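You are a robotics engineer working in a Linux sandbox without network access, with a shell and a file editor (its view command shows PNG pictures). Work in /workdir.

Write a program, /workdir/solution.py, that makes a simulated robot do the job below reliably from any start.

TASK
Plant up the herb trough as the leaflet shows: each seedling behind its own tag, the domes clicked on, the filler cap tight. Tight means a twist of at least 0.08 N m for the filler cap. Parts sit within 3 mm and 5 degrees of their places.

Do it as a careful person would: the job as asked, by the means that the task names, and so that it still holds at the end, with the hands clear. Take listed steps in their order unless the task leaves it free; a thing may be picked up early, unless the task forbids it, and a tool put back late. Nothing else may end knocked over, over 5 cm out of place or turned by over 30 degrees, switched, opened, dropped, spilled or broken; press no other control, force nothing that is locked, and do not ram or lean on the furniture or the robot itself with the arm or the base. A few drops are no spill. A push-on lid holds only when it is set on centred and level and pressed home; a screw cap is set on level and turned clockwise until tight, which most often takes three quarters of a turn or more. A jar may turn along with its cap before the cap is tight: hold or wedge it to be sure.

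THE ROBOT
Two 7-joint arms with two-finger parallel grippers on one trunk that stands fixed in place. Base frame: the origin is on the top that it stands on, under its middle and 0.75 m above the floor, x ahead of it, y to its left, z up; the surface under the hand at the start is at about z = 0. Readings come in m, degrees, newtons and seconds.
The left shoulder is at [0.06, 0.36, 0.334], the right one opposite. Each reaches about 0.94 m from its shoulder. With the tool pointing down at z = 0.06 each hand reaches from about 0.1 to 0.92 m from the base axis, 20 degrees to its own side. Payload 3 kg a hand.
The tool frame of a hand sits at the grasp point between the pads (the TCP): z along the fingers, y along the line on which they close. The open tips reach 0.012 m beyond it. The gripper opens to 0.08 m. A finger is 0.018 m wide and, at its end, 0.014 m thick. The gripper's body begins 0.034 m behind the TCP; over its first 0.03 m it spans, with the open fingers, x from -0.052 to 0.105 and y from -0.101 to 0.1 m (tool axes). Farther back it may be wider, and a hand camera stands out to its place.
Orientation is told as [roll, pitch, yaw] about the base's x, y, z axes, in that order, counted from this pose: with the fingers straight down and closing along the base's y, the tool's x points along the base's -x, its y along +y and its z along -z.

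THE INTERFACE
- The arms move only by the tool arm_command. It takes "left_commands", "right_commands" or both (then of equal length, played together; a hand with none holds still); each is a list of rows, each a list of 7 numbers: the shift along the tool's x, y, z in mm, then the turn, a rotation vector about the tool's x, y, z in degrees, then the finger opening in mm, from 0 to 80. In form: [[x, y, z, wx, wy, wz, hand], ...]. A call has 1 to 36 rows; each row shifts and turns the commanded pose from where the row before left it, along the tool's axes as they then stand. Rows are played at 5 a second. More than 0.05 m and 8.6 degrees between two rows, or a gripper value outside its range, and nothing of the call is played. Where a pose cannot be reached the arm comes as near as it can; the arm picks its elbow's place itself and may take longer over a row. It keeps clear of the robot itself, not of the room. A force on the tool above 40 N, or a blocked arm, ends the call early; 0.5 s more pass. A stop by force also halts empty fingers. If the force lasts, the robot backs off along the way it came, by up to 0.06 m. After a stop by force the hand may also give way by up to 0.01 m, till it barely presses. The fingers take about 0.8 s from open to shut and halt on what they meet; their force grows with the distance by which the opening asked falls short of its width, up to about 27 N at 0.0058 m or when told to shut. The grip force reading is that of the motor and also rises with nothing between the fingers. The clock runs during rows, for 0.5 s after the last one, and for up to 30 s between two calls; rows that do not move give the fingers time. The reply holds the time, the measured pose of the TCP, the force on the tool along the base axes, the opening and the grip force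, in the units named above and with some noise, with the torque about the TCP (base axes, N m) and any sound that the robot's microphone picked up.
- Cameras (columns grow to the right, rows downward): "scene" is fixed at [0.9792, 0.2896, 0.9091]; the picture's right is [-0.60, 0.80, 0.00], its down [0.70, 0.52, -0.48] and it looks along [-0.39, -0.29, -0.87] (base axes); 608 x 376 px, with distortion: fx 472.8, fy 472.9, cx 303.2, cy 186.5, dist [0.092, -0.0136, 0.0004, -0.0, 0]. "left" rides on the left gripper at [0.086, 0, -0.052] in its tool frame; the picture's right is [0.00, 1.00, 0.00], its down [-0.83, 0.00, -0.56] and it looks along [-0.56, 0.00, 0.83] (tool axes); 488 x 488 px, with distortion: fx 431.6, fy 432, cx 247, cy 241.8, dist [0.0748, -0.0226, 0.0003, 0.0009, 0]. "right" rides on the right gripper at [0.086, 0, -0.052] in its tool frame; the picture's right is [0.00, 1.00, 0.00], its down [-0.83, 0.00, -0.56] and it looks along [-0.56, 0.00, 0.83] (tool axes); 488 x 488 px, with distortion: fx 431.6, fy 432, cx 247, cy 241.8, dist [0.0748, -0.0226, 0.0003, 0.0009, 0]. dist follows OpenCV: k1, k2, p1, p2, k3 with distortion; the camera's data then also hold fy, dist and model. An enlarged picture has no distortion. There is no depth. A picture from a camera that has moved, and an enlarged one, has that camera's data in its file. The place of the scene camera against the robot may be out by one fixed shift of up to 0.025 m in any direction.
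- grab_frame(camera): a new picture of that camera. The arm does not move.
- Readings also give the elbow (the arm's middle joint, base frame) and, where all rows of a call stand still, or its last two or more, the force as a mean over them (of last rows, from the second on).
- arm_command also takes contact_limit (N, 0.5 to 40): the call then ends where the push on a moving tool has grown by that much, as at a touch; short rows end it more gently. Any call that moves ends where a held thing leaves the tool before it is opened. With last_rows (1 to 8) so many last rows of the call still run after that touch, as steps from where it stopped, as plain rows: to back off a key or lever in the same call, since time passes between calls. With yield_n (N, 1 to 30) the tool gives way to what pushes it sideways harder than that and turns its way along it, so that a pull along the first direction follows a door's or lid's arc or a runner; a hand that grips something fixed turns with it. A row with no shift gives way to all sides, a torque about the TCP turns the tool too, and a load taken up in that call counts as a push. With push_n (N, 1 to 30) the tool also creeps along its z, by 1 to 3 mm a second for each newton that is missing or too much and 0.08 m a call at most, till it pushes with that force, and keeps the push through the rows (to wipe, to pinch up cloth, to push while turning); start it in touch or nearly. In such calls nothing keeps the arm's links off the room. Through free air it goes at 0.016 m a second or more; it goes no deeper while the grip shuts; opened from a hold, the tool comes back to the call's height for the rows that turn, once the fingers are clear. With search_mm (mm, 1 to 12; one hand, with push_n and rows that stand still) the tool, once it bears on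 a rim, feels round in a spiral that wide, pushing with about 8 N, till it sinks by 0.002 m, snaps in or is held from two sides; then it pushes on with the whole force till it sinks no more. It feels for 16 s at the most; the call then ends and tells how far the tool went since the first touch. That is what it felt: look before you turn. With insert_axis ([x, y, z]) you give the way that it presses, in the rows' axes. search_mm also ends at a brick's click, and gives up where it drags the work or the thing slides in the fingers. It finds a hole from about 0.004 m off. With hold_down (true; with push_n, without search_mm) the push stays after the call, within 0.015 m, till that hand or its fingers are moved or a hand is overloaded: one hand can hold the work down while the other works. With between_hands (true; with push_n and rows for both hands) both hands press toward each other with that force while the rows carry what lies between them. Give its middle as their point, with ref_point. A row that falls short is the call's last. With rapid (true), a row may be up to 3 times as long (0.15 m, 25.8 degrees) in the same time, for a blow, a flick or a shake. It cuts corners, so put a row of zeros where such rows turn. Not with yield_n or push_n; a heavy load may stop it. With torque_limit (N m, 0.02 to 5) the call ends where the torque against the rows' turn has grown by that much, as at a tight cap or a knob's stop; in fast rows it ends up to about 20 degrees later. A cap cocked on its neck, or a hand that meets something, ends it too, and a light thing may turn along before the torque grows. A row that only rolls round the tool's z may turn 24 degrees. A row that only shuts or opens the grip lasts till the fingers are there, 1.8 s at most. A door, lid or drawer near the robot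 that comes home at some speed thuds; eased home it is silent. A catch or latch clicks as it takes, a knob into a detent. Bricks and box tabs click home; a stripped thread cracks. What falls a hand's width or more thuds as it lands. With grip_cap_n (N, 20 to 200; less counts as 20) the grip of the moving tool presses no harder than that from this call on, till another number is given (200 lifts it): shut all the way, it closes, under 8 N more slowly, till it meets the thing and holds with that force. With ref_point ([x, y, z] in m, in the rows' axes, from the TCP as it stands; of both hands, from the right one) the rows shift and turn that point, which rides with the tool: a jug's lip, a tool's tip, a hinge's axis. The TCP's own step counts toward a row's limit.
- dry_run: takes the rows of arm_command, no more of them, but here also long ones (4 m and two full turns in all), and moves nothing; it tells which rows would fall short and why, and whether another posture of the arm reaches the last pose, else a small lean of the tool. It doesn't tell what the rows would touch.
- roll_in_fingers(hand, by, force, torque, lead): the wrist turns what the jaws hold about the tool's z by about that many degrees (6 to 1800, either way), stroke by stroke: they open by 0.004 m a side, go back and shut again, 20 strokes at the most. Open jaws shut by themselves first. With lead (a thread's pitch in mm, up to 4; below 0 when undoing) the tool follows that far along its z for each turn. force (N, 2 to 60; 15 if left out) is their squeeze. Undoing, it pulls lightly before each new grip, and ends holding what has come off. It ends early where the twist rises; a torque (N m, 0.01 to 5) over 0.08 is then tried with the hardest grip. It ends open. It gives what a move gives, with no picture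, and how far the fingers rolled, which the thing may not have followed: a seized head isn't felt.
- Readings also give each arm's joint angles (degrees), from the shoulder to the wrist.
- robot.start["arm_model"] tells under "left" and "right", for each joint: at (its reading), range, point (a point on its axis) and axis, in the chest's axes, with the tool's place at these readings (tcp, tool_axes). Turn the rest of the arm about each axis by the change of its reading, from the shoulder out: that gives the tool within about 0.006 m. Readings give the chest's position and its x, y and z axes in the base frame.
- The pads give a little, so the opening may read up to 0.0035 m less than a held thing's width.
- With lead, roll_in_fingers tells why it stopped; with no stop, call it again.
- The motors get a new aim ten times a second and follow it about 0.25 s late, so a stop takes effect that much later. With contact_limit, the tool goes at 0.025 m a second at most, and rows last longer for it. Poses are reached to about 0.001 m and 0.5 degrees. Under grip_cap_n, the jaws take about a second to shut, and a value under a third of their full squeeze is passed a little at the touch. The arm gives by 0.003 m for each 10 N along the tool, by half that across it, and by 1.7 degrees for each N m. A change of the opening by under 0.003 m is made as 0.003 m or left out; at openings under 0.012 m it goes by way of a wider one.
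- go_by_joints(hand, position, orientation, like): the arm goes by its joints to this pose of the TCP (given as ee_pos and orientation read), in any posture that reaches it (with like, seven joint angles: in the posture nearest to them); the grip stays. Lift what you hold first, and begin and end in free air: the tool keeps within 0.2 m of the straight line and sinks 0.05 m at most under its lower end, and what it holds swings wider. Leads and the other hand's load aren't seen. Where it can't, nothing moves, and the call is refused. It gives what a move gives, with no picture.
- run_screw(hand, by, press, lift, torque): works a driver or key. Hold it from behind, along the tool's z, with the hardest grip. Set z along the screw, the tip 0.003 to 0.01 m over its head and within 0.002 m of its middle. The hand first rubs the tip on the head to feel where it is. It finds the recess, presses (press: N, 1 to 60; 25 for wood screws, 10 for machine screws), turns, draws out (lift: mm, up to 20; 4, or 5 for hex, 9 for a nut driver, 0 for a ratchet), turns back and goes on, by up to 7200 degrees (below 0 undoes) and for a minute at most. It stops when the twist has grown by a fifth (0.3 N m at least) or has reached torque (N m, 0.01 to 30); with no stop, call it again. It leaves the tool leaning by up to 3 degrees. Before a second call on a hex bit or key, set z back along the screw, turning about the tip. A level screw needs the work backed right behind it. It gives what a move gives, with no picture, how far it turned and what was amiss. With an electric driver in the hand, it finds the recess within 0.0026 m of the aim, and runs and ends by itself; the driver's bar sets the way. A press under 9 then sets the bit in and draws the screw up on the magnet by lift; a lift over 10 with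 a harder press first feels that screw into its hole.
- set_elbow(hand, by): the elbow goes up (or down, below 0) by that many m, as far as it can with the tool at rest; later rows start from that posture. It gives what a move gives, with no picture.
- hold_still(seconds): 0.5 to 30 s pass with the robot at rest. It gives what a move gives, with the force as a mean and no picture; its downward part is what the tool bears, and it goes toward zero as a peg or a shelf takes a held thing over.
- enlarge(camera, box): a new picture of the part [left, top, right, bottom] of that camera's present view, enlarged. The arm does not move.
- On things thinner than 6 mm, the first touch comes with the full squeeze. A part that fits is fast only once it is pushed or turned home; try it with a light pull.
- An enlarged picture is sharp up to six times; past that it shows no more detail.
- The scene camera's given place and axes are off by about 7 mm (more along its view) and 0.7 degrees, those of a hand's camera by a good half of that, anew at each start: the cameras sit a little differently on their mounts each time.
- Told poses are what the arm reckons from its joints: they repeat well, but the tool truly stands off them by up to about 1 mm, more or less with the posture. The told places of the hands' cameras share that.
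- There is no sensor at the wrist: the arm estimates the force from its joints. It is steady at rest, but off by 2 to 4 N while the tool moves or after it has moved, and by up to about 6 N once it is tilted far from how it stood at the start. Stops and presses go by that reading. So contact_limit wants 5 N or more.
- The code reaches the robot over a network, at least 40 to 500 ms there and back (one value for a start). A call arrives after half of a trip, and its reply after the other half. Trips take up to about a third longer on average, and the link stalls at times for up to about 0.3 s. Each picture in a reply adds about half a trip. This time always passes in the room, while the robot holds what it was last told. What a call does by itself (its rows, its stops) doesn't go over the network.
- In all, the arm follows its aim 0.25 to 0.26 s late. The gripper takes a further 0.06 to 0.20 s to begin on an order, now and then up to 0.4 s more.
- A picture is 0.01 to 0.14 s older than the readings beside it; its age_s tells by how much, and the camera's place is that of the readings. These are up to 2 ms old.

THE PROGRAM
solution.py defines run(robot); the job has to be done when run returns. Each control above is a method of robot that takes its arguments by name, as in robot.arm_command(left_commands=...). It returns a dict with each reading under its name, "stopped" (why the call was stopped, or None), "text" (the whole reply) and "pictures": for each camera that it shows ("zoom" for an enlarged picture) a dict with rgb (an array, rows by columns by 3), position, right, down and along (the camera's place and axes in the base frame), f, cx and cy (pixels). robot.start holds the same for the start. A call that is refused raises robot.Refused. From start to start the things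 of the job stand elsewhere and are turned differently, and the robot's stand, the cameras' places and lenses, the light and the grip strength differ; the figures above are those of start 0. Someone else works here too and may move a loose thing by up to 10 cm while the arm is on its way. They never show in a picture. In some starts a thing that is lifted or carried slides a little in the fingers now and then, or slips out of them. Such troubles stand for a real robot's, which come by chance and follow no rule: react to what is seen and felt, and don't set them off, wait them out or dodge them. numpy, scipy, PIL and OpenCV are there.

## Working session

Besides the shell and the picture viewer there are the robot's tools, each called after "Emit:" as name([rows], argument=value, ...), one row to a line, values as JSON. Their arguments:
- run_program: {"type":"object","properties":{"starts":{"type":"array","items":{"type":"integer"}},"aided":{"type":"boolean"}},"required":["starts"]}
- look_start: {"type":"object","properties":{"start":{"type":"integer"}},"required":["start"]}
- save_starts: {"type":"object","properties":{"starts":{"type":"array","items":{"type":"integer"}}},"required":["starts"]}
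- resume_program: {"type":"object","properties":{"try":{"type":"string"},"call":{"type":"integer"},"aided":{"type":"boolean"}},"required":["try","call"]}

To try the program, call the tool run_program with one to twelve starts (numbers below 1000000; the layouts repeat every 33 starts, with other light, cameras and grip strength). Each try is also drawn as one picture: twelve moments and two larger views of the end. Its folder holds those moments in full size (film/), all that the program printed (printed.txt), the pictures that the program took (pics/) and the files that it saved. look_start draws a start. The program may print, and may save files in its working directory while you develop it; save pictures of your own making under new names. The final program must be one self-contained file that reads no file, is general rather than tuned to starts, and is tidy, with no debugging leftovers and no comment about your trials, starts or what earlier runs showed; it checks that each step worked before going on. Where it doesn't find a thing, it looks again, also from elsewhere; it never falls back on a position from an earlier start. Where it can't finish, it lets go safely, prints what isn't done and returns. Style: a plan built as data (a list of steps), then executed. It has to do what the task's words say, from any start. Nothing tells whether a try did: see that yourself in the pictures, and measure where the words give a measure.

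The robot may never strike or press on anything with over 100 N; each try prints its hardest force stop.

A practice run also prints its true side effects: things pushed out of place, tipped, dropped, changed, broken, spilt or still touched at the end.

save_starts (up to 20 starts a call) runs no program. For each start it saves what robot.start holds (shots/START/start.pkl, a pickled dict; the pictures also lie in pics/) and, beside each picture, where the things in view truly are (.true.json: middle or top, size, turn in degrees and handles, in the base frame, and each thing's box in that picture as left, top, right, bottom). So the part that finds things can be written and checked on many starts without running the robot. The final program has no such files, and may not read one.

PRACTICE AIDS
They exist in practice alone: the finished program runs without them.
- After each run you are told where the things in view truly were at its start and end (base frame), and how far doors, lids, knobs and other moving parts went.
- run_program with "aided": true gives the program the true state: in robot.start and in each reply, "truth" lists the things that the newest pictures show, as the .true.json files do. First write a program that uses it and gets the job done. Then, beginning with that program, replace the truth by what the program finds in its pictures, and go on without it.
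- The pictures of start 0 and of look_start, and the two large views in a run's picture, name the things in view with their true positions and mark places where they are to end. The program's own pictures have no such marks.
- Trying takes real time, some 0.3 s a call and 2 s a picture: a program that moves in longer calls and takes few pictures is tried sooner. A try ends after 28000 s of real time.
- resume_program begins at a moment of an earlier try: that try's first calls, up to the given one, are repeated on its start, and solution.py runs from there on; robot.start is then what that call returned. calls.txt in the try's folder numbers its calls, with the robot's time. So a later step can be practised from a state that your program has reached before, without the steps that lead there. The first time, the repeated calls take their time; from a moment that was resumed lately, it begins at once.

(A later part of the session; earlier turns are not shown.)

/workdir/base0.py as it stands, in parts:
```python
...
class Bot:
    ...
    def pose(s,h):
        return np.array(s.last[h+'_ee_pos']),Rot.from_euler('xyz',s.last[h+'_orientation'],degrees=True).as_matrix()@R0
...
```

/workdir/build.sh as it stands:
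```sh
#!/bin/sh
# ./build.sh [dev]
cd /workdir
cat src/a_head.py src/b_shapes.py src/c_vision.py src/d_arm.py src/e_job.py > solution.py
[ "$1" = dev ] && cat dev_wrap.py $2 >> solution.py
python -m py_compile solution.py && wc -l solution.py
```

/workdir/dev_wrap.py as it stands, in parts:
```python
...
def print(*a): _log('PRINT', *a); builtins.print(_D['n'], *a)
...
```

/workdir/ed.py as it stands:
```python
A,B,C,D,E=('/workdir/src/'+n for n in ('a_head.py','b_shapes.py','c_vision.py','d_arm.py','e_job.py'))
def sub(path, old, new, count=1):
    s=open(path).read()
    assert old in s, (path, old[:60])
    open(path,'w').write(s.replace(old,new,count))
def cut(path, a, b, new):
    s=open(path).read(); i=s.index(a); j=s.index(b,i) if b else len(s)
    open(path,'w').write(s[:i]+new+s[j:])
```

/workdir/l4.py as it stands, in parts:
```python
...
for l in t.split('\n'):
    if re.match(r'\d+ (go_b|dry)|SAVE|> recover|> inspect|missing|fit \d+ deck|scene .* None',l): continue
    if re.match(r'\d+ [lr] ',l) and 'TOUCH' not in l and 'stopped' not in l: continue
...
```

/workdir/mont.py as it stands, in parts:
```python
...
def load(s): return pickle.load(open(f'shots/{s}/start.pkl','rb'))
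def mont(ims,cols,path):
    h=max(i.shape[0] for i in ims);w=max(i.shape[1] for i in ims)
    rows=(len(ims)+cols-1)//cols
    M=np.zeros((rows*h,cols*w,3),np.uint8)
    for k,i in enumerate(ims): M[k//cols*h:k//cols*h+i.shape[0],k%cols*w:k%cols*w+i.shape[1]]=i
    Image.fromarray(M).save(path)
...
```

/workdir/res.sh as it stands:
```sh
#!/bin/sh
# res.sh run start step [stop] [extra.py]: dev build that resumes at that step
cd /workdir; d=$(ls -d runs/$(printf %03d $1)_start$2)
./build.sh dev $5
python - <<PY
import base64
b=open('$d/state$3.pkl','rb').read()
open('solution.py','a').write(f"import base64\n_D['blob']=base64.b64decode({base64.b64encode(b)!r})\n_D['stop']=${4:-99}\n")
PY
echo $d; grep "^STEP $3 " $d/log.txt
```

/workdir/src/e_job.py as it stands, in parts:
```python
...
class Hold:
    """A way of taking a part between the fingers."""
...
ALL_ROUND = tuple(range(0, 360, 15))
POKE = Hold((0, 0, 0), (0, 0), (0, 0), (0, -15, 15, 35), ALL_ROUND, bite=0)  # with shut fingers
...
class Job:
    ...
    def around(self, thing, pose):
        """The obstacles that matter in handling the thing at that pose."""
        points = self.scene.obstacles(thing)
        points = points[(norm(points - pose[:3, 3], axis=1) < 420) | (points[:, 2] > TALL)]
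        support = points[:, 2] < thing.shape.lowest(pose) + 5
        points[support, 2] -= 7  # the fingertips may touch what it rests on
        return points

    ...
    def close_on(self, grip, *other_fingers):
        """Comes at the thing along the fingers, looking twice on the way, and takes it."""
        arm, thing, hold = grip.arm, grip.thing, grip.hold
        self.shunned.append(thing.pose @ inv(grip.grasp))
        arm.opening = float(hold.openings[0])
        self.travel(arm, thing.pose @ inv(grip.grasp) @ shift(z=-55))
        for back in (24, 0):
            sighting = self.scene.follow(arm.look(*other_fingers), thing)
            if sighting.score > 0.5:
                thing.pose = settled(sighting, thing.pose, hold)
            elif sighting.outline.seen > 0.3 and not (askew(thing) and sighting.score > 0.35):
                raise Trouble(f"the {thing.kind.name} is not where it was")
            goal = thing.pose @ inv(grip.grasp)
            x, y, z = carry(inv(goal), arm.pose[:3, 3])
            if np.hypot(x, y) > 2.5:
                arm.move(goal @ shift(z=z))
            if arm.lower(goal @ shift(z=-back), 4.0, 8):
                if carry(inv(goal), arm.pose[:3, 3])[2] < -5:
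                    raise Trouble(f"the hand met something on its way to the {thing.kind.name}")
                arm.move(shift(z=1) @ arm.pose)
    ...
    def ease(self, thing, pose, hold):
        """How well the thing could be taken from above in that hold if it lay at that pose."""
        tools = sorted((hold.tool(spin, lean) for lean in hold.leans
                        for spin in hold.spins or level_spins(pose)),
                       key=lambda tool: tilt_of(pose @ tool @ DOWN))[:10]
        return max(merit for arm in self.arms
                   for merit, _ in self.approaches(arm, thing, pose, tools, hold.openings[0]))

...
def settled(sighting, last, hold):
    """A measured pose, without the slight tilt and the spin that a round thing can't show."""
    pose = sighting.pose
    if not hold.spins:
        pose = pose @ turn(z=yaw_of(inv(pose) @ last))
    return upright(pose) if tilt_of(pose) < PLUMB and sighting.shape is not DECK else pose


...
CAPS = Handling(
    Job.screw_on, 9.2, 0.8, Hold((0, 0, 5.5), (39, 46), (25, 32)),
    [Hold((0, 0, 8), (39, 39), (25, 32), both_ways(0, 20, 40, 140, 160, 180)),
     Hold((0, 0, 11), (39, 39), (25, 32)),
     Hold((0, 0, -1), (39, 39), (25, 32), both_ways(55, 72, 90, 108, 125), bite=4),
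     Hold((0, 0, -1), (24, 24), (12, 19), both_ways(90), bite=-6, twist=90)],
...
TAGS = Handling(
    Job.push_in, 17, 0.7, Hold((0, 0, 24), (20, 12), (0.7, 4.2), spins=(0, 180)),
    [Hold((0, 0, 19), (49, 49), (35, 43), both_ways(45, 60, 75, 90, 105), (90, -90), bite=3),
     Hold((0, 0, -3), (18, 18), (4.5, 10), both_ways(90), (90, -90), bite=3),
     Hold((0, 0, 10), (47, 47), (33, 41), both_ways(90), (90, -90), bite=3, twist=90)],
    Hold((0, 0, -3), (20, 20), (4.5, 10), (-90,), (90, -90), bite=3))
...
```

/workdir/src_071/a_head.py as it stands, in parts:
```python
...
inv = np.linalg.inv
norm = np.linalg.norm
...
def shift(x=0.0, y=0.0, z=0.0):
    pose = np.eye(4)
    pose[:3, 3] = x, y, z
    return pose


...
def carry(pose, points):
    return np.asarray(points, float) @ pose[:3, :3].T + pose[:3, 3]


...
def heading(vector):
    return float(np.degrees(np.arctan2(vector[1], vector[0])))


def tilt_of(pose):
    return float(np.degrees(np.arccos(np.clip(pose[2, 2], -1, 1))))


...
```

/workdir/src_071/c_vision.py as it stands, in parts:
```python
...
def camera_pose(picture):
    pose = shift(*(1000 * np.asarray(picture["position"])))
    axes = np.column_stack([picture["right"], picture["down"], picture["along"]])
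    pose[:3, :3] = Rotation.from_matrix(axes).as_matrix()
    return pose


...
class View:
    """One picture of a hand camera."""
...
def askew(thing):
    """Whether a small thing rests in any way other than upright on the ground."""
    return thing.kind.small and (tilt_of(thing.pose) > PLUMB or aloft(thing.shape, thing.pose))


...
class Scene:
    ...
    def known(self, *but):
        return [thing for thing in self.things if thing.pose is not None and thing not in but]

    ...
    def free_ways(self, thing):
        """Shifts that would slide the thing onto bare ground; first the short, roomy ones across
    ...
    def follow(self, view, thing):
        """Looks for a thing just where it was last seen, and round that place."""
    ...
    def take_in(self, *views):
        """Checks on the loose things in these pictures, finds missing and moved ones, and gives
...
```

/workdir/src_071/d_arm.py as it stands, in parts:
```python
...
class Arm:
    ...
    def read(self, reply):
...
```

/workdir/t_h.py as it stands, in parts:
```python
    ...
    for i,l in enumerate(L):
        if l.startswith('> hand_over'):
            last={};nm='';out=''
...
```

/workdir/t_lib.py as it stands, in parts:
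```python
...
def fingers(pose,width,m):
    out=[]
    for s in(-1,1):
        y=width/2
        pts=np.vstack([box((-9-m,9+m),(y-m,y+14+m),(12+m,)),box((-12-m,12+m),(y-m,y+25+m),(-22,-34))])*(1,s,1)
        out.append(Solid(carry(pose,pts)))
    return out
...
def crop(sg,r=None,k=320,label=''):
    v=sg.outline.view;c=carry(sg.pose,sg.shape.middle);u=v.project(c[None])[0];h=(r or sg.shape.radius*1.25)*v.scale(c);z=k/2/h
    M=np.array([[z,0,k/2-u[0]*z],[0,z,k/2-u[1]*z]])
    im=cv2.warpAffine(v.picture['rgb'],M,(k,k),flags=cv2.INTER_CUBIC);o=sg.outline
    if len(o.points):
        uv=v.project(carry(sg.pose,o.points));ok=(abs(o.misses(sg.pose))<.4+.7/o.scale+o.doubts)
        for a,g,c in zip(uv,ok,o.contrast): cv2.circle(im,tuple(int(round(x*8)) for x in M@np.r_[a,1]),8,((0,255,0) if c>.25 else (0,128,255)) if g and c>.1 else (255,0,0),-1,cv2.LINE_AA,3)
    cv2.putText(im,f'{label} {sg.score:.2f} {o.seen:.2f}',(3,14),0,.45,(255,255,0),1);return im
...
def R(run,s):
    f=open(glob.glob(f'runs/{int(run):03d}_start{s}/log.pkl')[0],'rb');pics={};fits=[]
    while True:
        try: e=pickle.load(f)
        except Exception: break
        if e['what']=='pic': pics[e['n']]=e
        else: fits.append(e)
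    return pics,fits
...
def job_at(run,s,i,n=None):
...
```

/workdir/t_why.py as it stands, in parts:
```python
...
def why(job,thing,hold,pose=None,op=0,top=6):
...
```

```bash
cd /workdir && cat > t_hid.py <<'E'
from t_lib import *
d='runs/073_start109487';fs=sorted(f for f in glob.glob(d+'/pics/*.png') if '/000_' not in f)
g=[int(l.split()[0]) for l in open(d+'/calls.txt') if 'grab_frame' in l];F=dict(zip(g,fs))
job=job_at(74,109487,'c65');arm=job.arms[1]
def VV(n,w=80):
    p=json.load(open(F[n][:-3]+'json'));p['rgb']=cv2.imread(F[n])[...,::-1].copy()
    return View(p,arm.trim,fingers(camera_pose(p)@inv(arm.mount),w,.7))
cap=[t for t in job.scene.things if t.kind.name=='filler cap'][0]
for n in(67,69): job.scene.take_in(VV(n));print(n,cap.pose[:3,3],tilt_of(cap.pose))
ims=[]
for n in(73,75):
    s=job.scene.follow(VV(n,39),cap);print(n,s.pose[:3,3],tilt_of(s.pose),s.score,s.outline.seen);ims.append(crop(s,40))
    if s.score>.5: cap.pose=settled(s,cap.pose,CAPS.fitting)
job.scene.take_in(VV(122));print(cap.pose[:3,3])
for n in(126,128):
    s=job.scene.follow(VV(n,39),cap);print(n,s.pose[:3,3],tilt_of(s.pose),s.score,s.outline.seen);ims.append(crop(s,40))
    if s.score>.5: cap.pose=settled(s,cap.pose,CAPS.fitting)
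mont(ims,4,'v/a.png')
E
python t_hid.py; python - <<'E'
import glob,re,numpy as np
from collections import defaultdict
D=defaultdict(list)
for f in glob.glob('/workdir/runs/0[4-7]*_start*/log.txt'):
    ctx=None;best={}
    for l in open(f):
        if l.startswith('> '): ctx=l.split()[1]
        m=re.match(r'  fit (\d+) (\D+) ([\d.]+) ([\d.]+) .*ERR \[([^\]]*)\]',l)
        if m and ctx=='pick':
            k=(m[1],m[2])
            if k not in best or float(m[3])>best[k][0]: best[k]=(float(m[3]),float(m[4]),np.linalg.norm([float(x) for x in m[5].split()][:2]))
    for k,v in best.items():
        if v[0]>.5: D[k[1].split()[-1]].append(v)
for k,v in D.items():
    v=np.array(v);print(k,len(v),[(a,int(s.sum()),np.percentile(v[s,2],[50,90,100]).round(1).tolist()) for a,b in((0,.15),(.15,.3),(.3,.5),(.5,.75),(.75,1.1)) if (s:=(v[:,1]>=a)&(v[:,1]<b)).any()])
E
```

```text
pot 466 [(0.5, 1, [0.8, 0.8, 0.8]), (0.75, 465, [0.7, 1.2, 2.0])]
deck 160 [(0, 2, [3.9, 4.0, 4.1]), (0.3, 119, [0.6, 1.0, 1.9]), (0.5, 39, [0.6, 1.1, 1.9])]
cap 100 [(0.3, 2, [1.6, 1.6, 1.6]), (0.5, 8, [1.1, 2.2, 2.7]), (0.75, 90, [0.8, 1.4, 2.0])]
seedling 344 [(0.15, 1, [335.0, 335.0, 335.0]), (0.3, 3, [13.7, 214.2, 264.3]), (0.5, 4, [2.0, 186.5, 265.5]), (0.75, 336, [0.7, 1.5, 9.3])]
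tag+ 174 [(0.75, 174, [0.9, 1.7, 2.4])]
dome 452 [(0.5, 3, [63.8, 67.5, 68.5]), (0.75, 449, [0.9, 1.6, 65.9])]
tag 16 [(0.5, 5, [0.7, 1.4, 1.9]), (0.75, 11, [0.7, 1.0, 1.1])]Traceback (most recent call last):
  File "/workdir/t_hid.py", line 9, in <module>
    for n in(67,69): job.scene.take_in(VV(n));print(n,cap.pose[:3,3],tilt_of(cap.pose))
                     ~~~~~~~~~~~~~~~~~^^^^^^^
  File "<string>", line 921, in take_in
  File "<string>", line 939, in find
  File "<string>", line 810, in search
  File "<string>", line 734, in patch_guesses
  File "<string>", line 352, in onto
cv2.error: OpenCV(4.12.0) :-1: error: (-5:Bad argument) in function 'undistortPoints'
> Overload resolution failed:
>  - distCoeffs is not a numpy array, neither a scalar
>  - Expected Ptr<cv::UMat> for argument 'distCoeffs'
```

View /workdir/v/a.png

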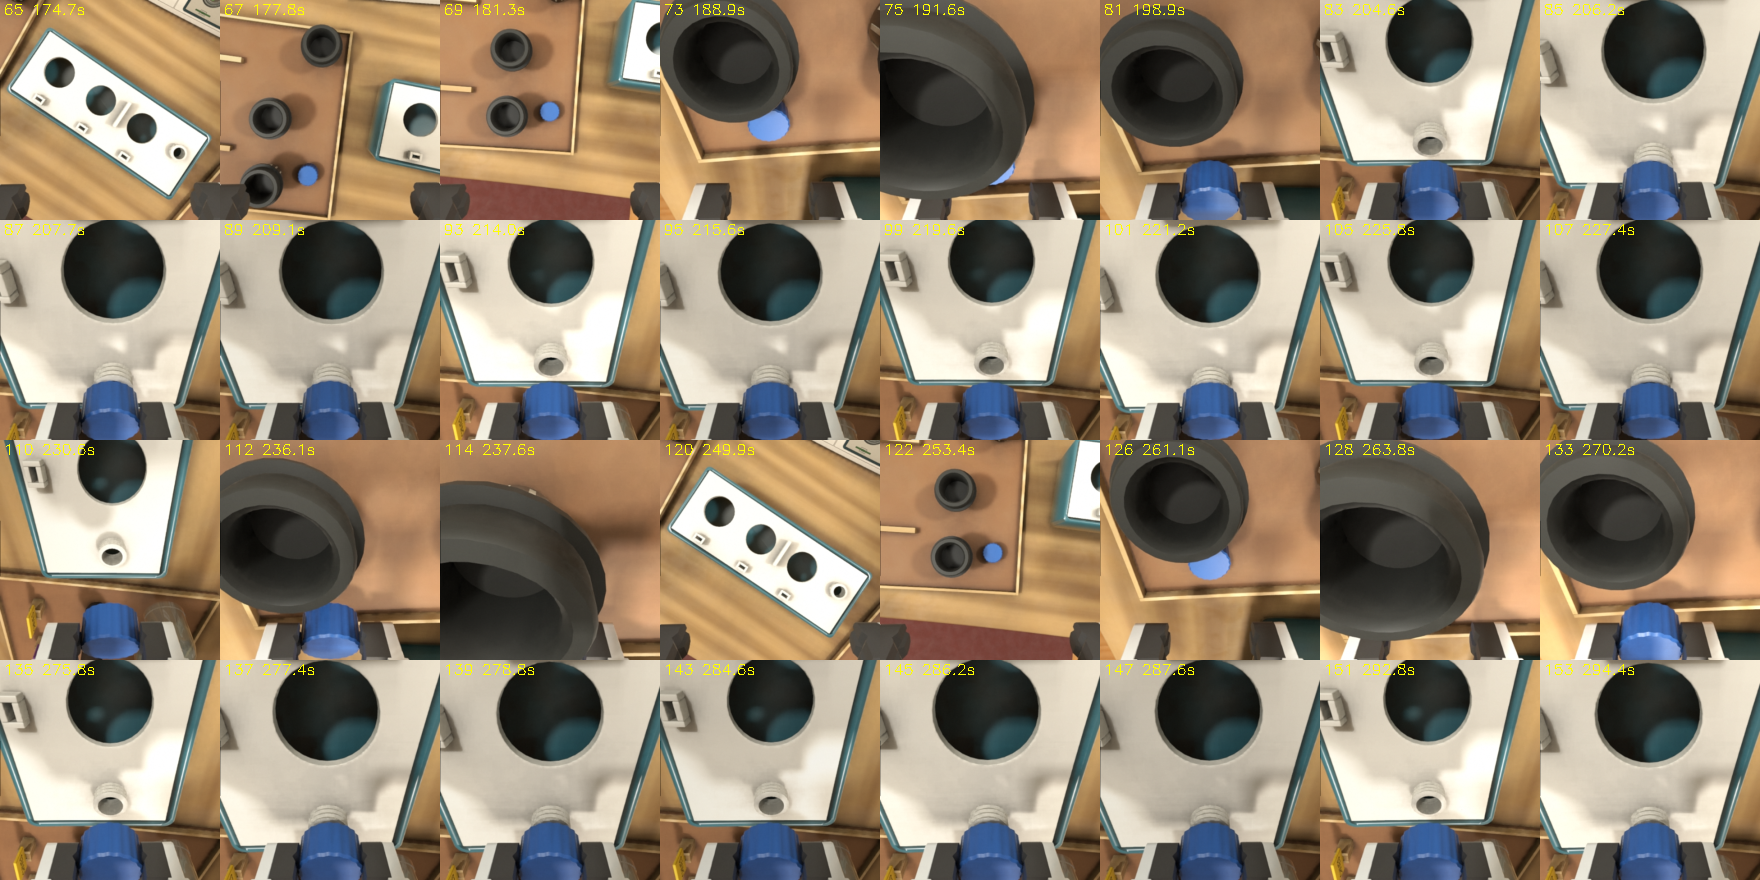

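```bash
cd /workdir && sed -i "s/p=json.load(open(F\[n\]\[:-3\]+'json'));/p={k:np.array(v) if isinstance(v,list) else v for k,v in json.load(open(F[n][:-3]+'json')).items()};/" t_hid.py && python t_hid.py
```

```text
67 [ 623.04 -288.22    8.31] 4.5805059326682045
69 [ 623.47 -289.05    9.97] 0.015034911507296555
73 [ 623.71 -289.76    4.64] 0.2046419687426349 0.9538327775685056 0.6176470588235294
75 [ 624.36 -295.62    9.24] 0.5073020230186043 0.8982858857870355 0.2391304347826087
[ 625.64 -290.89    9.22]
126 [ 625.74 -291.84    4.93] 0.19194870917772971 0.977768084032449 0.5367647058823529
128 [ 625.74 -291.84    5.  ] 0.0 0.0 0.0
```

```bash
cd /workdir && python - <<'E'
import glob,re,numpy as np
from collections import defaultdict
D=defaultdict(list)
for f in glob.glob('/workdir/runs/0[4-7]*_start*/log.txt'):
    L=open(f).read().split('\n');best={};ho=False
    for i,l in enumerate(L):
        if l.startswith('> hand_over'): ho=True
        elif l.startswith(('> pick','> set','> put','> recover')): ho=False
        m=re.match(r"    (\d+) arm_ . \d+ \{'contact_limit': 8\}",l)
        if m:
            c=[re.match(r'  fit (\d+) (\D+) ([\d.]+) ([\d.]+)',x) for x in L[max(i-6,0):i]];c=[x for x in c if x]
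            if c:
                x=max(c,key=lambda x:float(x[3]))
                if float(x[3])>.5: D[x[2].split()[-1],ho].append(float(x[4]))
for k,v in sorted(D.items()): print(k,len(v),np.sort(v)[:6])
from ed import *
sub(E,"""            if sighting.score > 0.5:
                thing.pose = settled(sighting, thing.pose, hold)
            elif sighting.outline.seen > 0.3 and not (askew(thing) and sighting.score > 0.35):
""","""            in_view = sighting.outline.seen > 0.3
            if in_view and sighting.score > 0.5:
                thing.pose = settled(sighting, thing.pose, hold)
            elif in_view and not (askew(thing) and sighting.score > 0.35):
""")
E
./res.sh 67 1 c438 10; cat x_cfg.py | head -5; grep -n -E "PRINT|STEP" runs/067_start1/log.txt | tail -22 | cut -c1-150
```

```text
('cap', False) 102 [0.45 0.58 0.58 0.75 0.76 0.77]
('cap', True) 6 [0.74 0.76 0.76 0.77 0.77 0.77]
('deck', False) 160 [0.02 0.04 0.33 0.34 0.34 0.35]
('dome', False) 452 [0.52 0.73 0.74 0.77 0.77 0.82]
('dome', True) 45 [0.62 0.86 0.88 0.88 0.88 0.88]
('pinched', True) 2 [0.34 0.52]
('pot', False) 470 [0.77 0.79 0.81 0.81 0.82 0.89]
('pot', True) 6 [0.33 0.37 0.41 0.91 0.92 0.92]
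('seedling', False) 347 [0.19 0.33 0.39 0.41 0.57 0.6 ]
('seedling', True) 17 [0.66 0.66 0.66 0.66 0.67 0.67]
('tag', False) 16 [0.72 1.   1.   1.   1.   1.  ]
('tag', True) 10 [0.1  0.8  0.8  0.86 0.86 0.87]
('tag+', False) 174 [1. 1. 1. 1. 1. 1.]
2106 solution.py
runs/067_start1

# forced drops: _D['drops'] = {step index: tip angle}, _D['only'] = steps to run; _D['by'] = {start key: settings}
_set_in = Job.set_in
def _set_in2(job, arm, step, spin, bias):
    i = [k for k, s in enumerate(PLAN) if s is step][0]
26:STEP 0 deck call 13 t24 r120
123:STEP 8 basil tag call 46 t119 r202
192:PRINT DEV DROP 8 front z42
196:PRINT basil tag: dropped
509:PRINT basil tag: the basil tag is out of reach
619:STEP 9 chive tag call 274 t710 r796
654:PRINT DEV DROP 9 front z56
658:PRINT chive tag: dropped
728:PRINT chive tag: the chive tag has slipped out of the fingers
786:PRINT chive tag: the chive tag has slipped out of the fingers
897:STEP 10 red kale tag call 410 t994 r1074
933:PRINT DEV DROP 10 left z56
937:PRINT red kale tag: dropped
1325:PRINT red kale tag: the red kale tag is out of reach
1680:PRINT red kale tag: the red kale tag is out of reach
2037:PRINT red kale tag: the red kale tag is out of reach
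2405:PRINT red kale tag: the red kale tag is out of reach
2408:PRINT FAILED 10
2411:PRINT All done.
```

Emit:
resume_program(try="067_start1", call=438, aided=true)

```text
start 1: the program ran to its end; ended at 1844 s after 229 calls; force stops 0; side effects: none; picture: runs/081_start1/film.png
truly, at the start (base frame, m): herb trough middle [0.511, -0.012, 0.031], turned 94.0 degrees; pot deck middle [0.495, -0.427, 0.025], turned 17.0 degrees; wick pot middle [0.666, -0.019, 0.027], turned -61.0 degrees; basil seedling middle [0.539, 0.303, 0.036], turned 81.0 degrees; basil tag middle [0.632, 0.374, 0.025], turned 81.0 degrees; wick pot middle [0.535, -0.285, 0.032], turned 95.0 degrees; chive seedling middle [0.546, 0.395, 0.038], turned -113.0 degrees; chive tag middle [0.605, 0.206, 0.025], turned 81.0 degrees; wick pot middle [0.449, -0.279, 0.032], turned 68.0 degrees; red kale seedling middle [0.526, 0.219, 0.035], turned 81.0 degrees; red kale tag middle [0.618, 0.29, 0.025], turned 81.0 degrees; filler cap middle [0.529, -0.217, 0.013], turned 95.0 degrees; clear dome middle [0.432, 0.234, 0.047], turned 81.0 degrees; clear dome middle [0.445, 0.318, 0.047], turned 81.0 degrees; clear dome middle [0.459, 0.402, 0.047], turned 81.0 degrees; parts tray middle [0.529, 0.304, 0.012], turned 81.0 degrees
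truly, at the end (base frame, m): herb trough middle [0.511, -0.012, 0.031], turned 94.0 degrees; pot deck middle [0.511, -0.012, 0.067], turned 94.0 degrees; wick pot middle [0.41, -0.13, 0.027], turned -59.0 degrees; basil seedling middle [0.539, 0.303, 0.036], turned 81.0 degrees; basil tag middle [0.555, -0.099, 0.07], turned 94.0 degrees; wick pot middle [0.535, -0.285, 0.032], turned 95.0 degrees; chive seedling middle [0.546, 0.395, 0.038], turned -113.0 degrees; chive tag middle [0.55, -0.03, 0.07], turned -86.0 degrees; wick pot middle [0.449, -0.279, 0.032], turned 68.0 degrees; red kale seedling middle [0.62, 0.02, 0.03], turned 3.0 degrees; red kale tag middle [0.425, 0.118, 0.002], turned -114.0 degrees; filler cap middle [0.529, -0.217, 0.013], turned 95.0 degrees; clear dome middle [0.651, 0.101, 0.042], turned -12.0 degrees; clear dome middle [0.445, 0.318, 0.047], turned 81.0 degrees; clear dome middle [0.459, 0.402, 0.047], turned 81.0 degrees; orange walking shorts middle [0.259, 0.672, 0.028], its own corners (two of the hem, then the upper outer ends) [[0.222, 0.696, 0.001], [0.229, 0.602, 0.001], [0.215, 0.589, 0.044], [0.194, 0.715, 0.011]], the middle of its top edge [0.249, 0.589, 0.051], 22% lying open
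544 red kale tag: the red kale tag is out of reach
559 red kale tag: the red kale tag is out of reach
574 red kale tag: the red kale tag is out of reach
589 red kale tag: the red kale tag is out of reach
604 red kale tag: the red kale tag is out of reach
619 red kale tag: the red kale tag is out of reach
634 red kale tag: the red kale tag is out of reach
649 red kale tag: the red kale tag is out of reach
664 red kale tag: the red kale tag is out of reach
665 ['red kale tag', 'dome', 'dome', 'dome']
```

```bash
cd /workdir && grep -E "^> (coax|pick|make_room|set_down|hand)|PRINT|scene red kale tag" runs/081_start1/log.txt | sed 's/ \+/ /g' | cut -c1-110 | head -30; cat > t_v.py <<'E'
from t_lib import *
import sys
pics,_=R(sys.argv[1],sys.argv[2]);ks=sorted(pics);print(ks)
mont([cv2.imdecode(pics[min(k for k in ks if k>=int(n))]['pic']['rgb'],1) for n in sys.argv[3:]],3,'v/a.png')
E
python t_v.py 81 1 439 652 656; cat t_why.py
```

```text
 scene red kale tag [467.8 165.5 -0.8] y0.9 l[81.7 6.3]
 scene red kale tag [617.7 289.5 6. ] y81.0 l[-0. 0.]
> make_room red kale tag t1086 r780
> pick left dome at72 lean25 t1086 r795
> set_down left t1109 r806
> make_room red kale tag t1156 r846
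> pick left red kale seedling at28.5 lean0 t1156 r855
> set_down left t1180 r871
> make_room red kale tag t1226 r911
> coax red kale tag t1226 r912
 scene red kale tag [428.8 162.4 4.3] y16.6 l[90.3 28.1]
> make_room red kale tag t1280 r954
> coax red kale tag t1280 r955
> coax red kale tag t1280 r955
> coax red kale tag t1280 r956
> coax red kale tag t1280 r957
> coax red kale tag t1280 r957
> coax red kale tag t1280 r958
> coax red kale tag t1280 r958
> coax red kale tag t1280 r959
> coax red kale tag t1280 r959
> coax red kale tag t1280 r960
> coax red kale tag t1280 r960
> coax red kale tag t1280 r961
> coax red kale tag t1280 r961
> coax red kale tag t1280 r962
> coax red kale tag t1280 r962
 scene red kale tag [408.2 125. -2.6] y57.4 l[30.3 71.6]
> make_room red kale tag t1350 r1019
> coax red kale tag t1350 r1021
[441, 443, 445, 447, 449, 453, 455, 460, 462, 464, 470, 472, 474, 476, 478, 482, 484, 493, 495, 497, 504, 506, 508, 510, 512, 519, 521, 523, 525, 527, 536, 538, 540, 542, 544, 548, 551, 553, 555, 557, 559, 563, 566, 568, 570, 572, 574, 578, 581, 583, 585, 587, 589, 593, 596, 598, 600, 602, 604, 608, 611, 613, 615, 617, 619, 623, 626, 628, 630, 632, 634, 638, 641, 643, 645, 647, 649, 653, 656, 658, 660, 662, 664]
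from t_lib import *
import sys
def why(job,thing,hold,pose=None,op=0,top=6):
    pose=thing.pose if pose is None else pose;rows=[]
    for arm,lean in itertools.product(job.arms,hold.leans):
        for spin in hold.spins or level_spins(pose):
            tool=pose@hold.tool(spin,lean);tilt=tilt_of(tool@DOWN)
            if tilt>80: continue
            rooms=[(min(clearance(p,hand_boxes(hold.openings[op]),carry(o.pose,o.shape.skin)) for p in (tool, tool @ shift(z=-25), tool @ shift(z=-55), shift(z=40) @ tool)),o.kind.name) for o in job.scene.known(thing)]
            r=min(rooms);er=arm.elbow_room(tool,job.scene.obstacles(thing))
            rows.append((min(r[0],(er-76)/3,(1.3-arm.strain(tool))*30),f"   {arm.side} at{hold.at[2]} lean{lean} strain{arm.strain(tool):.2f} tilt{tilt:.0f} low{carry(tool, BODY_CORNERS)[:, 2].min():.0f} room{r[0]:.1f} {r[1]} er{er:.0f}"))
    for _,t in sorted(rows,reverse=True)[:top]: print(t)
if __name__=='__main__':
    run,s,c,nm=sys.argv[1:5];job=job_at(run,s,c)
    thing=max([t for t in job.scene.known() if t.kind.name==nm and t.state=='loose'],key=lambda t:tilt_of(t.pose));h=[p for p in PLAN if p.part==nm][0].handling
    print(middle_of(thing),tilt_of(thing.pose),job.scene.leaflet.pose[:3,3],[p[:2,3].round().tolist() for p in job.scene.free_spots(thing)])
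    for hold in [h.passing]+list(h.shifting): why(job,thing,hold,top=3)
```

View /workdir/v/a.png

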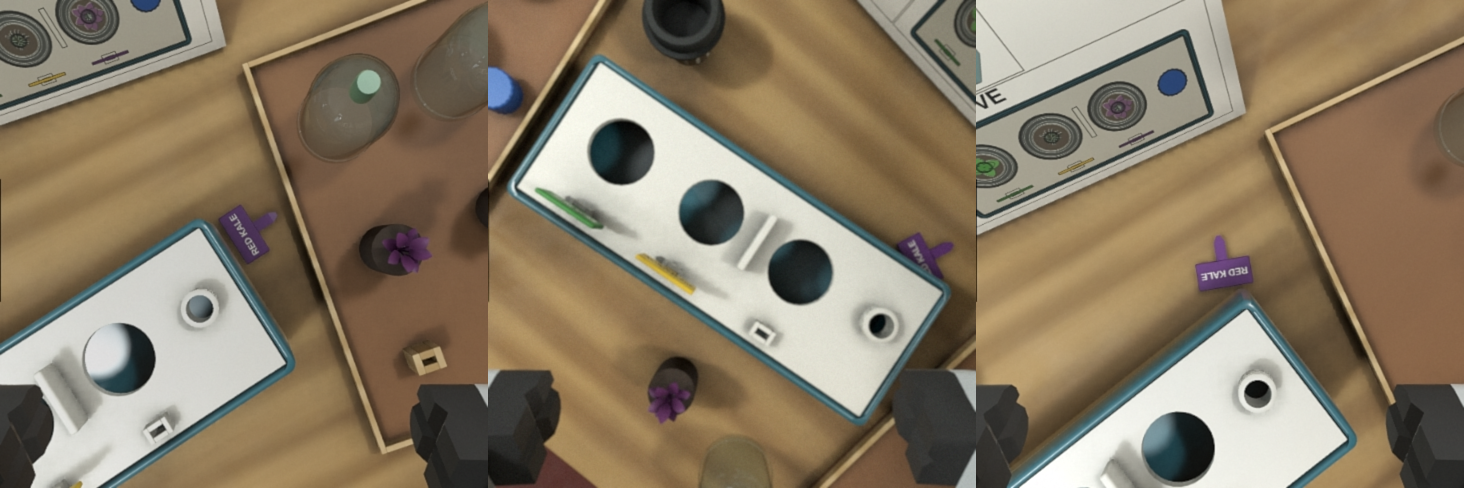

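```bash
cd /workdir && ls runs/081_start1/*.pkl | tr '\n' ' '; python t_why.py 81 1 c548 "red kale tag"; cat > t_cx2.py <<'E'
from t_lib import *
from t_why import why
job=job_at(81,1,'c548');th=[t for t in job.scene.known() if t.kind.name=='red kale tag' and t.state=='loose'][0]
print([(round(norm(w)),round(heading(w))) for w in job.scene.free_ways(th)])
print([(round(norm(w)),round(heading(w))) for w in job.scene.free_ways(th) if any(job.ease(th,shift(*w)@th.pose,h)>-np.inf for h in TAGS.shifting)])
pts=carry(th.pose,th.shape.skin);ar=job.around(th,th.pose);crest=pts[pts[:,2]>pts[:,2].max()-4];top=crest.mean(0);top+=.7*(crest[cdist(crest,ar).min(1).argmax()]-top);print(top,pts[:,2].min(),pts[:,2].max(),th.pose[:3,3])
why(job,th,POKE,shift(*top),top=8)
why(job,th,Hold((0,0,0),(0,0),(0,0),(-25,-35,25,45,55),ALL_ROUND,bite=0),shift(*top),top=8)
E
python t_cx2.py
```

```text
runs/081_start1/log.pkl runs/081_start1/state10.pkl runs/081_start1/statec438.pkl runs/081_start1/statec548.pkl runs/081_start1/statec563.pkl runs/081_start1/statec578.pkl runs/081_start1/statec593.pkl runs/081_start1/statec608.pkl runs/081_start1/statec623.pkl runs/081_start1/statec638.pkl runs/081_start1/statec653.pkl [425.14 117.77   2.15] 91.1564773271472 [207.47   1.7   -0.01] [[370.0, -20.0], [500.0, 220.0], [370.0, 40.0], [650.0, -60.0], [340.0, -190.0], [340.0, -70.0], [440.0, 230.0]]
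   right at-3 lean-90 strain0.67 tilt1 low42 room-9.5 trough er121
   left at-3 lean-90 strain0.13 tilt1 low42 room-9.5 trough er82
   right at19 lean105 strain0.15 tilt14 low36 room-2.5 deck er84
   right at19 lean-105 strain0.66 tilt14 low22 room-4.2 leaflet er84
   left at19 lean-105 strain0.13 tilt14 low22 room-4.2 leaflet er43
   right at-3 lean-90 strain0.67 tilt1 low42 room-9.5 trough er121
   left at-3 lean-90 strain0.13 tilt1 low42 room-9.5 trough er82
   right at-3 lean90 strain0.14 tilt1 low42 room-15.7 deck er121
   right at10 lean90 strain0.97 tilt1 low41 room-22.6 deck er131
   right at10 lean-90 strain0.05 tilt1 low41 room-22.6 deck er131
   left at10 lean90 strain0.06 tilt1 low41 room-22.6 deck er93
[(25, 94), (25, -146), (25, 109), (25, -161), (25, 124), (25, -176), (25, 139), (25, 169), (25, 154), (50, -116), (50, -131), (50, -146), (50, -161), (50, -176), (50, 139), (50, 169), (50, 154), (90, -116), (90, -101), (90, -131), (140, -116), (140, -101), (200, -116), (200, -101)]
[(140, -116)]
[413.79 119.88   3.  ] 0.2956287646176565 3.9540007115011964 [407.83 125.59   2.53]
   right at0 lean-15 strain1.12 tilt15 low26 room1.0 leaflet er85
   right at0 lean15 strain0.02 tilt15 low42 room1.0 leaflet er85
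   right at0 lean15 strain0.06 tilt15 low42 room8.2 deck er75
   right at0 lean15 strain0.12 tilt15 low42 room5.1 deck er68
   right at0 lean15 strain0.41 tilt15 low42 room3.8 trough er67
   right at0 lean15 strain0.01 tilt15 low42 room-3.7 leaflet er98
   right at0 lean-15 strain1.34 tilt15 low26 room-3.7 leaflet er98
   right at0 lean15 strain0.29 tilt15 low42 room4.9 deck er65
   right at0 lean25 strain0.04 tilt25 low34 room-5.1 leaflet er79
   left at0 lean25 strain1.38 tilt25 low34 room-5.1 leaflet er66
   right at0 lean-25 strain1.34 tilt25 low7 room-5.1 leaflet er79
   left at0 lean-25 strain0.19 tilt25 low7 room-5.1 leaflet er66
   right at0 lean-25 strain1.30 tilt25 low7 room-5.5 leaflet er101
   left at0 lean-25 strain0.14 tilt25 low7 room-5.5 leaflet er85
   right at0 lean25 strain0.08 tilt25 low34 room-5.5 leaflet er101
   left at0 lean25 strain1.26 tilt25 low34 room-5.5 leaflet er85
```

```bash
cd /workdir && ./build.sh && awk 'length>100{print FILENAME": "FNR}' solution.py; sed -n 1,59p src/b_shapes.py; sed -n '136,$p' src/b_shapes.py; sed -n '1,/^class Outline/p' src/c_vision.py; grep -n -i -E "truth|open\(|pickle|debug|trial|run [0-9]|start [0-9]|TODO" solution.py; cp -r src src_082; cp solution.py final_082.py; python - <<'E'
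import random,os
used={int(d.split('start')[1]) for d in os.listdir('/workdir/runs') if 'start' in d}
random.seed(82)
lay=list(range(33)); random.shuffle(lay)
out=[]
for l in lay:
    while True:
        n=random.randrange(100,30000)*33+l
        if n not in used: break
    out.append(n)
print(out[:11]);print(out[11:22]);print(out[22:])
E
```

```text
1984 solution.py


# ---------------------------------------------------------------- shapes

def tint(usual, other=None):
    """Weights of log red, green and blue whose sum drops by about 1 across a thing's outline.

    The other weights serve where the thing stands before a quite different background.
    """
    return np.array([usual, other or usual], float)


WHITE = tint((0.6, 0.3, 0.6))
DARK = tint((-0.6, -0.4, -0.2), (-1.5, 0.0, 1.5))
HOLLOW = tint((-1.8, -1.2, -0.6))
PEAT = tint((-1.0, -0.3, 0.0), (3.0, -1.0, -1.7))
TEAL = tint((-1.2, 0.4, 0.8))
BLUE = tint((-1.0, -0.3, 1.3))
GLASS = tint((-6.0, 1.5, 0.7))
MINT = tint((-2.5, 4.0, -1.5), (-1.0, 2.0, 0.0))
GREEN = tint((-1.5, 2.0, -0.5))
YELLOW = tint((0.0, 2.0, -1.6))
PURPLE = tint((0.0, -2.0, 1.7))


class Solid:
    """A convex piece of a thing; with a tint, its silhouette is looked for in pictures."""

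    def __init__(self, points, tint=None):
        hull = ConvexHull(points)
        self.points, self.tint = points[hull.vertices], tint
        self.faces = np.unique(hull.equations.round(4), axis=0)
        self.triangles = points[hull.simplices]

    def entry(self, eye, points, margin):
        """Where each sight line enters, in mm beyond its point; infinite where it misses."""
        lines = points - eye
        rate = lines @ self.faces[:, :3].T + 1e-9
        share = (margin - self.faces[:, :3] @ eye - self.faces[:, 3]) / rate
        enter = np.where(rate < 0, share, 0).max(axis=1)
        leave = np.where(rate > 0, share, np.inf).min(axis=1)
        return np.where(enter < leave, (enter - 1) * norm(lines, axis=1), np.inf)

    def skin(self, spacing):
        """Points spread over the surface."""
        found = []
        for a, b, c in self.triangles:
            shares = span(0, 1, spacing / max(norm(b - a), norm(c - a)))
            u, v = (grid.ravel() for grid in np.meshgrid(shares, shares))
            found.append((a + np.outer(u, b - a) + np.outer(v, c - a))[u + v < 1.001])
        found = np.vstack(found)
        return found[np.unique((found / spacing).round(), axis=0, return_index=True)[1]]


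@dataclass
class Loop:
    """A closed edge, with the tint inside it."""
    points: np.ndarray
    tint: np.ndarray

@dataclass(eq=False)
class Kind:
    """What a sort of thing looks like."""
    name: str
    shape: Shape
    paint: str
    level: float  # height on the thing at which its paint shows
    patch: float = 0.0  # radius of that patch of paint; none for the large oblong things
    standing: Shape = None  # its shape where it stands in a rack

    @property
    def small(self):
        return self.patch > 0

    def mark(self, pose):
        """Where its paint shows."""
        return carry(pose, [0, 0, self.level])


KINDS = {kind.name: kind for kind in [
    Kind("trough", TROUGH, "teal", 62), Kind("deck", DECK, "white", 0),
    Kind("leaflet", LEAFLET, "paper", 0), Kind("filler cap", CAP, "blue", 12, 15),
    Kind("pot", POT, "black", 42, 28), Kind("dome", DOME, "mint", 77, 7),
    *(Kind(f"{herb} seedling", SEEDLING, paint, 52, 12)
      for herb, paint in zip(HOLES, ("green", "olive", "purple"))),
    *(Kind(f"{herb} tag", tag_shape(colour), paint, 32, 12, tag_shape(colour, *RACK.solids))
      for herb, paint, colour in zip(HOLES, ("lime", "yellow", "purple"), (GREEN, YELLOW, PURPLE))),
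]}
# A fallen seedling or dome may show its body alone.
BODIES = {SEEDLING: Kind("plug", SEEDLING, "peat", 18, 18),
          DOME: Kind("bell", DOME, "glass", 33, 28)}


@dataclass(eq=False)
class Thing:
    kind: Kind
    shape: Shape
    pose: np.ndarray = None  # None while it is not known where the thing is
    state: str = "loose"  # or "held", "seated" or "fixed"


# ---------------------------------------------------------------- pictures

def camera_pose(picture):
    pose = shift(*(1000 * np.asarray(picture["position"])))
    axes = np.column_stack([picture["right"], picture["down"], picture["along"]])
    pose[:3, :3] = Rotation.from_matrix(axes).as_matrix()
    return pose


def sampled(image, pixels):
    """The image's values at a table of pixel positions."""
    return cv2.remap(image, pixels.astype(np.float32), None, cv2.INTER_LINEAR,
                     borderMode=cv2.BORDER_REPLICATE)


class View:
    """One picture of a hand camera."""

    def __init__(self, picture, trim, fingers):
        self.picture, self.fingers = picture, fingers
        self.rgb = picture["rgb"].astype(np.float32) + 12
        self.log = np.log(self.rgb)
        self.told = camera_pose(picture)
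        self.pose = self.told @ trim
        self.eye = self.pose[:3, 3]
        self.slopes = {}

    def project(self, points, camera=None):
        local = carry(inv(self.pose if camera is None else camera), points)
        x, y = np.clip(local[:, :2] / np.maximum(local[:, 2:], 1.0), -9, 9).T
        lens = self.picture
        k1, k2, p1, p2, k3 = lens.get("dist", np.zeros(5))
        r2 = np.minimum(x * x + y * y, 1.0)
        bulge = 1 + r2 * (k1 + r2 * (k2 + r2 * k3)) + 2 * p1 * y + 2 * p2 * x
        return np.c_[lens["cx"] + lens["f"] * (x * bulge + p2 * r2),
                     lens["cy"] + lens.get("fy", lens["f"]) * (y * bulge + p1 * r2)]

    def onto(self, pixels, height):
        """The points at that height which show at these pixels."""
        lens = self.picture
        flat = (np.reshape(pixels, (-1, 1, 2)) - (lens["cx"], lens["cy"])) / lens["f"]
        flat = cv2.undistortPoints(flat, np.eye(3), lens.get("dist"))[:, 0]
        lines = np.c_[flat, np.ones(len(flat))] @ self.pose[:3, :3].T
        return self.eye + lines * (height - self.eye[2]) / np.minimum(lines[:, 2:], -0.05)

    @cached_property
    def colours(self):
        """Each pixel's paint values; the wood's yellow tells how washed out the picture is."""
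        soft = cv2.GaussianBlur(self.log, (0, 0), 0.8)
        hues, light = soft[..., ::2] - soft[..., 1:2], soft.mean(axis=2)
        vividness = np.clip(np.percentile(hues[..., 1], 15) / -0.4, 0.7, 1.1)
        return np.dstack([hues / vividness, light - np.median(light)])

    def painted(self, paint):
        """1 where the picture has that paint, else 0."""
        return cv2.inRange(self.colours, *np.array(PAINTS[paint], float)) & 1

    def scale(self, point):
        """Pixels for each mm at that point."""
        return self.picture["f"] / max(carry(inv(self.pose), point)[2], 60.0)

    def off_axis(self, point):
        x, y, z = carry(inv(self.pose), point)
        return heading((z, np.hypot(x, y)))

    def shows(self, points, others=()):
        """Which points lie in the picture, hidden neither by the fingers nor by other things."""
        pixels = self.project(points)
        free = ((pixels > 4) & (pixels < np.array(self.rgb.shape[1::-1]) - 5)).all(axis=1)
        for finger in self.fingers:
            free &= finger.entry(self.eye, points, 0.0) > 0
        for other in others:
            back = inv(other.pose)
            eye, local = carry(back, self.eye), carry(back, points)
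            lines = (local - eye) / norm(local - eye, axis=1, keepdims=True)
            near = norm(np.cross(lines, other.shape.middle - eye), axis=1) < other.shape.radius
            for solid in other.shape.solids if near.any() else ():
                free[near] &= solid.entry(eye, local[near], 1.5) > -5
        return free

    def bareness(self, points):
        """How far round each of these points on the ground there is nothing but plain wood."""
        plain = self.painted("wood") & (np.hypot(*self.slope(2)).max(axis=2) < 0.16)
        plain[[0, -1]] = plain[:, [0, -1]] = 0
        rooms = sampled(cv2.distanceTransform(plain, cv2.DIST_L2, 3), self.project(points)[None])[0]
        return rooms * self.eye[2] / self.picture["f"]

    def slope(self, blur):
        """Steps of the log colours across columns and rows, at that blur."""
        if blur not in self.slopes:
            soft = cv2.GaussianBlur(self.log, (0, 0), blur) * 2.5 * np.hypot(blur, 1)
            self.slopes[blur] = [np.gradient(soft, axis=a).astype(np.float32) for a in (1, 0)]
        return self.slopes[blur]


class Outline:
[265074, 389544, 765736, 331330, 32373, 585899, 402300, 609095, 864458, 776963, 884671]
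[480368, 453191, 418822, 316525, 702269, 428280, 983667, 719118, 276949, 32077, 385893]
[326576, 124959, 750349, 268251, 326045, 52759, 233567, 874961, 8893, 388474, 136926]
```

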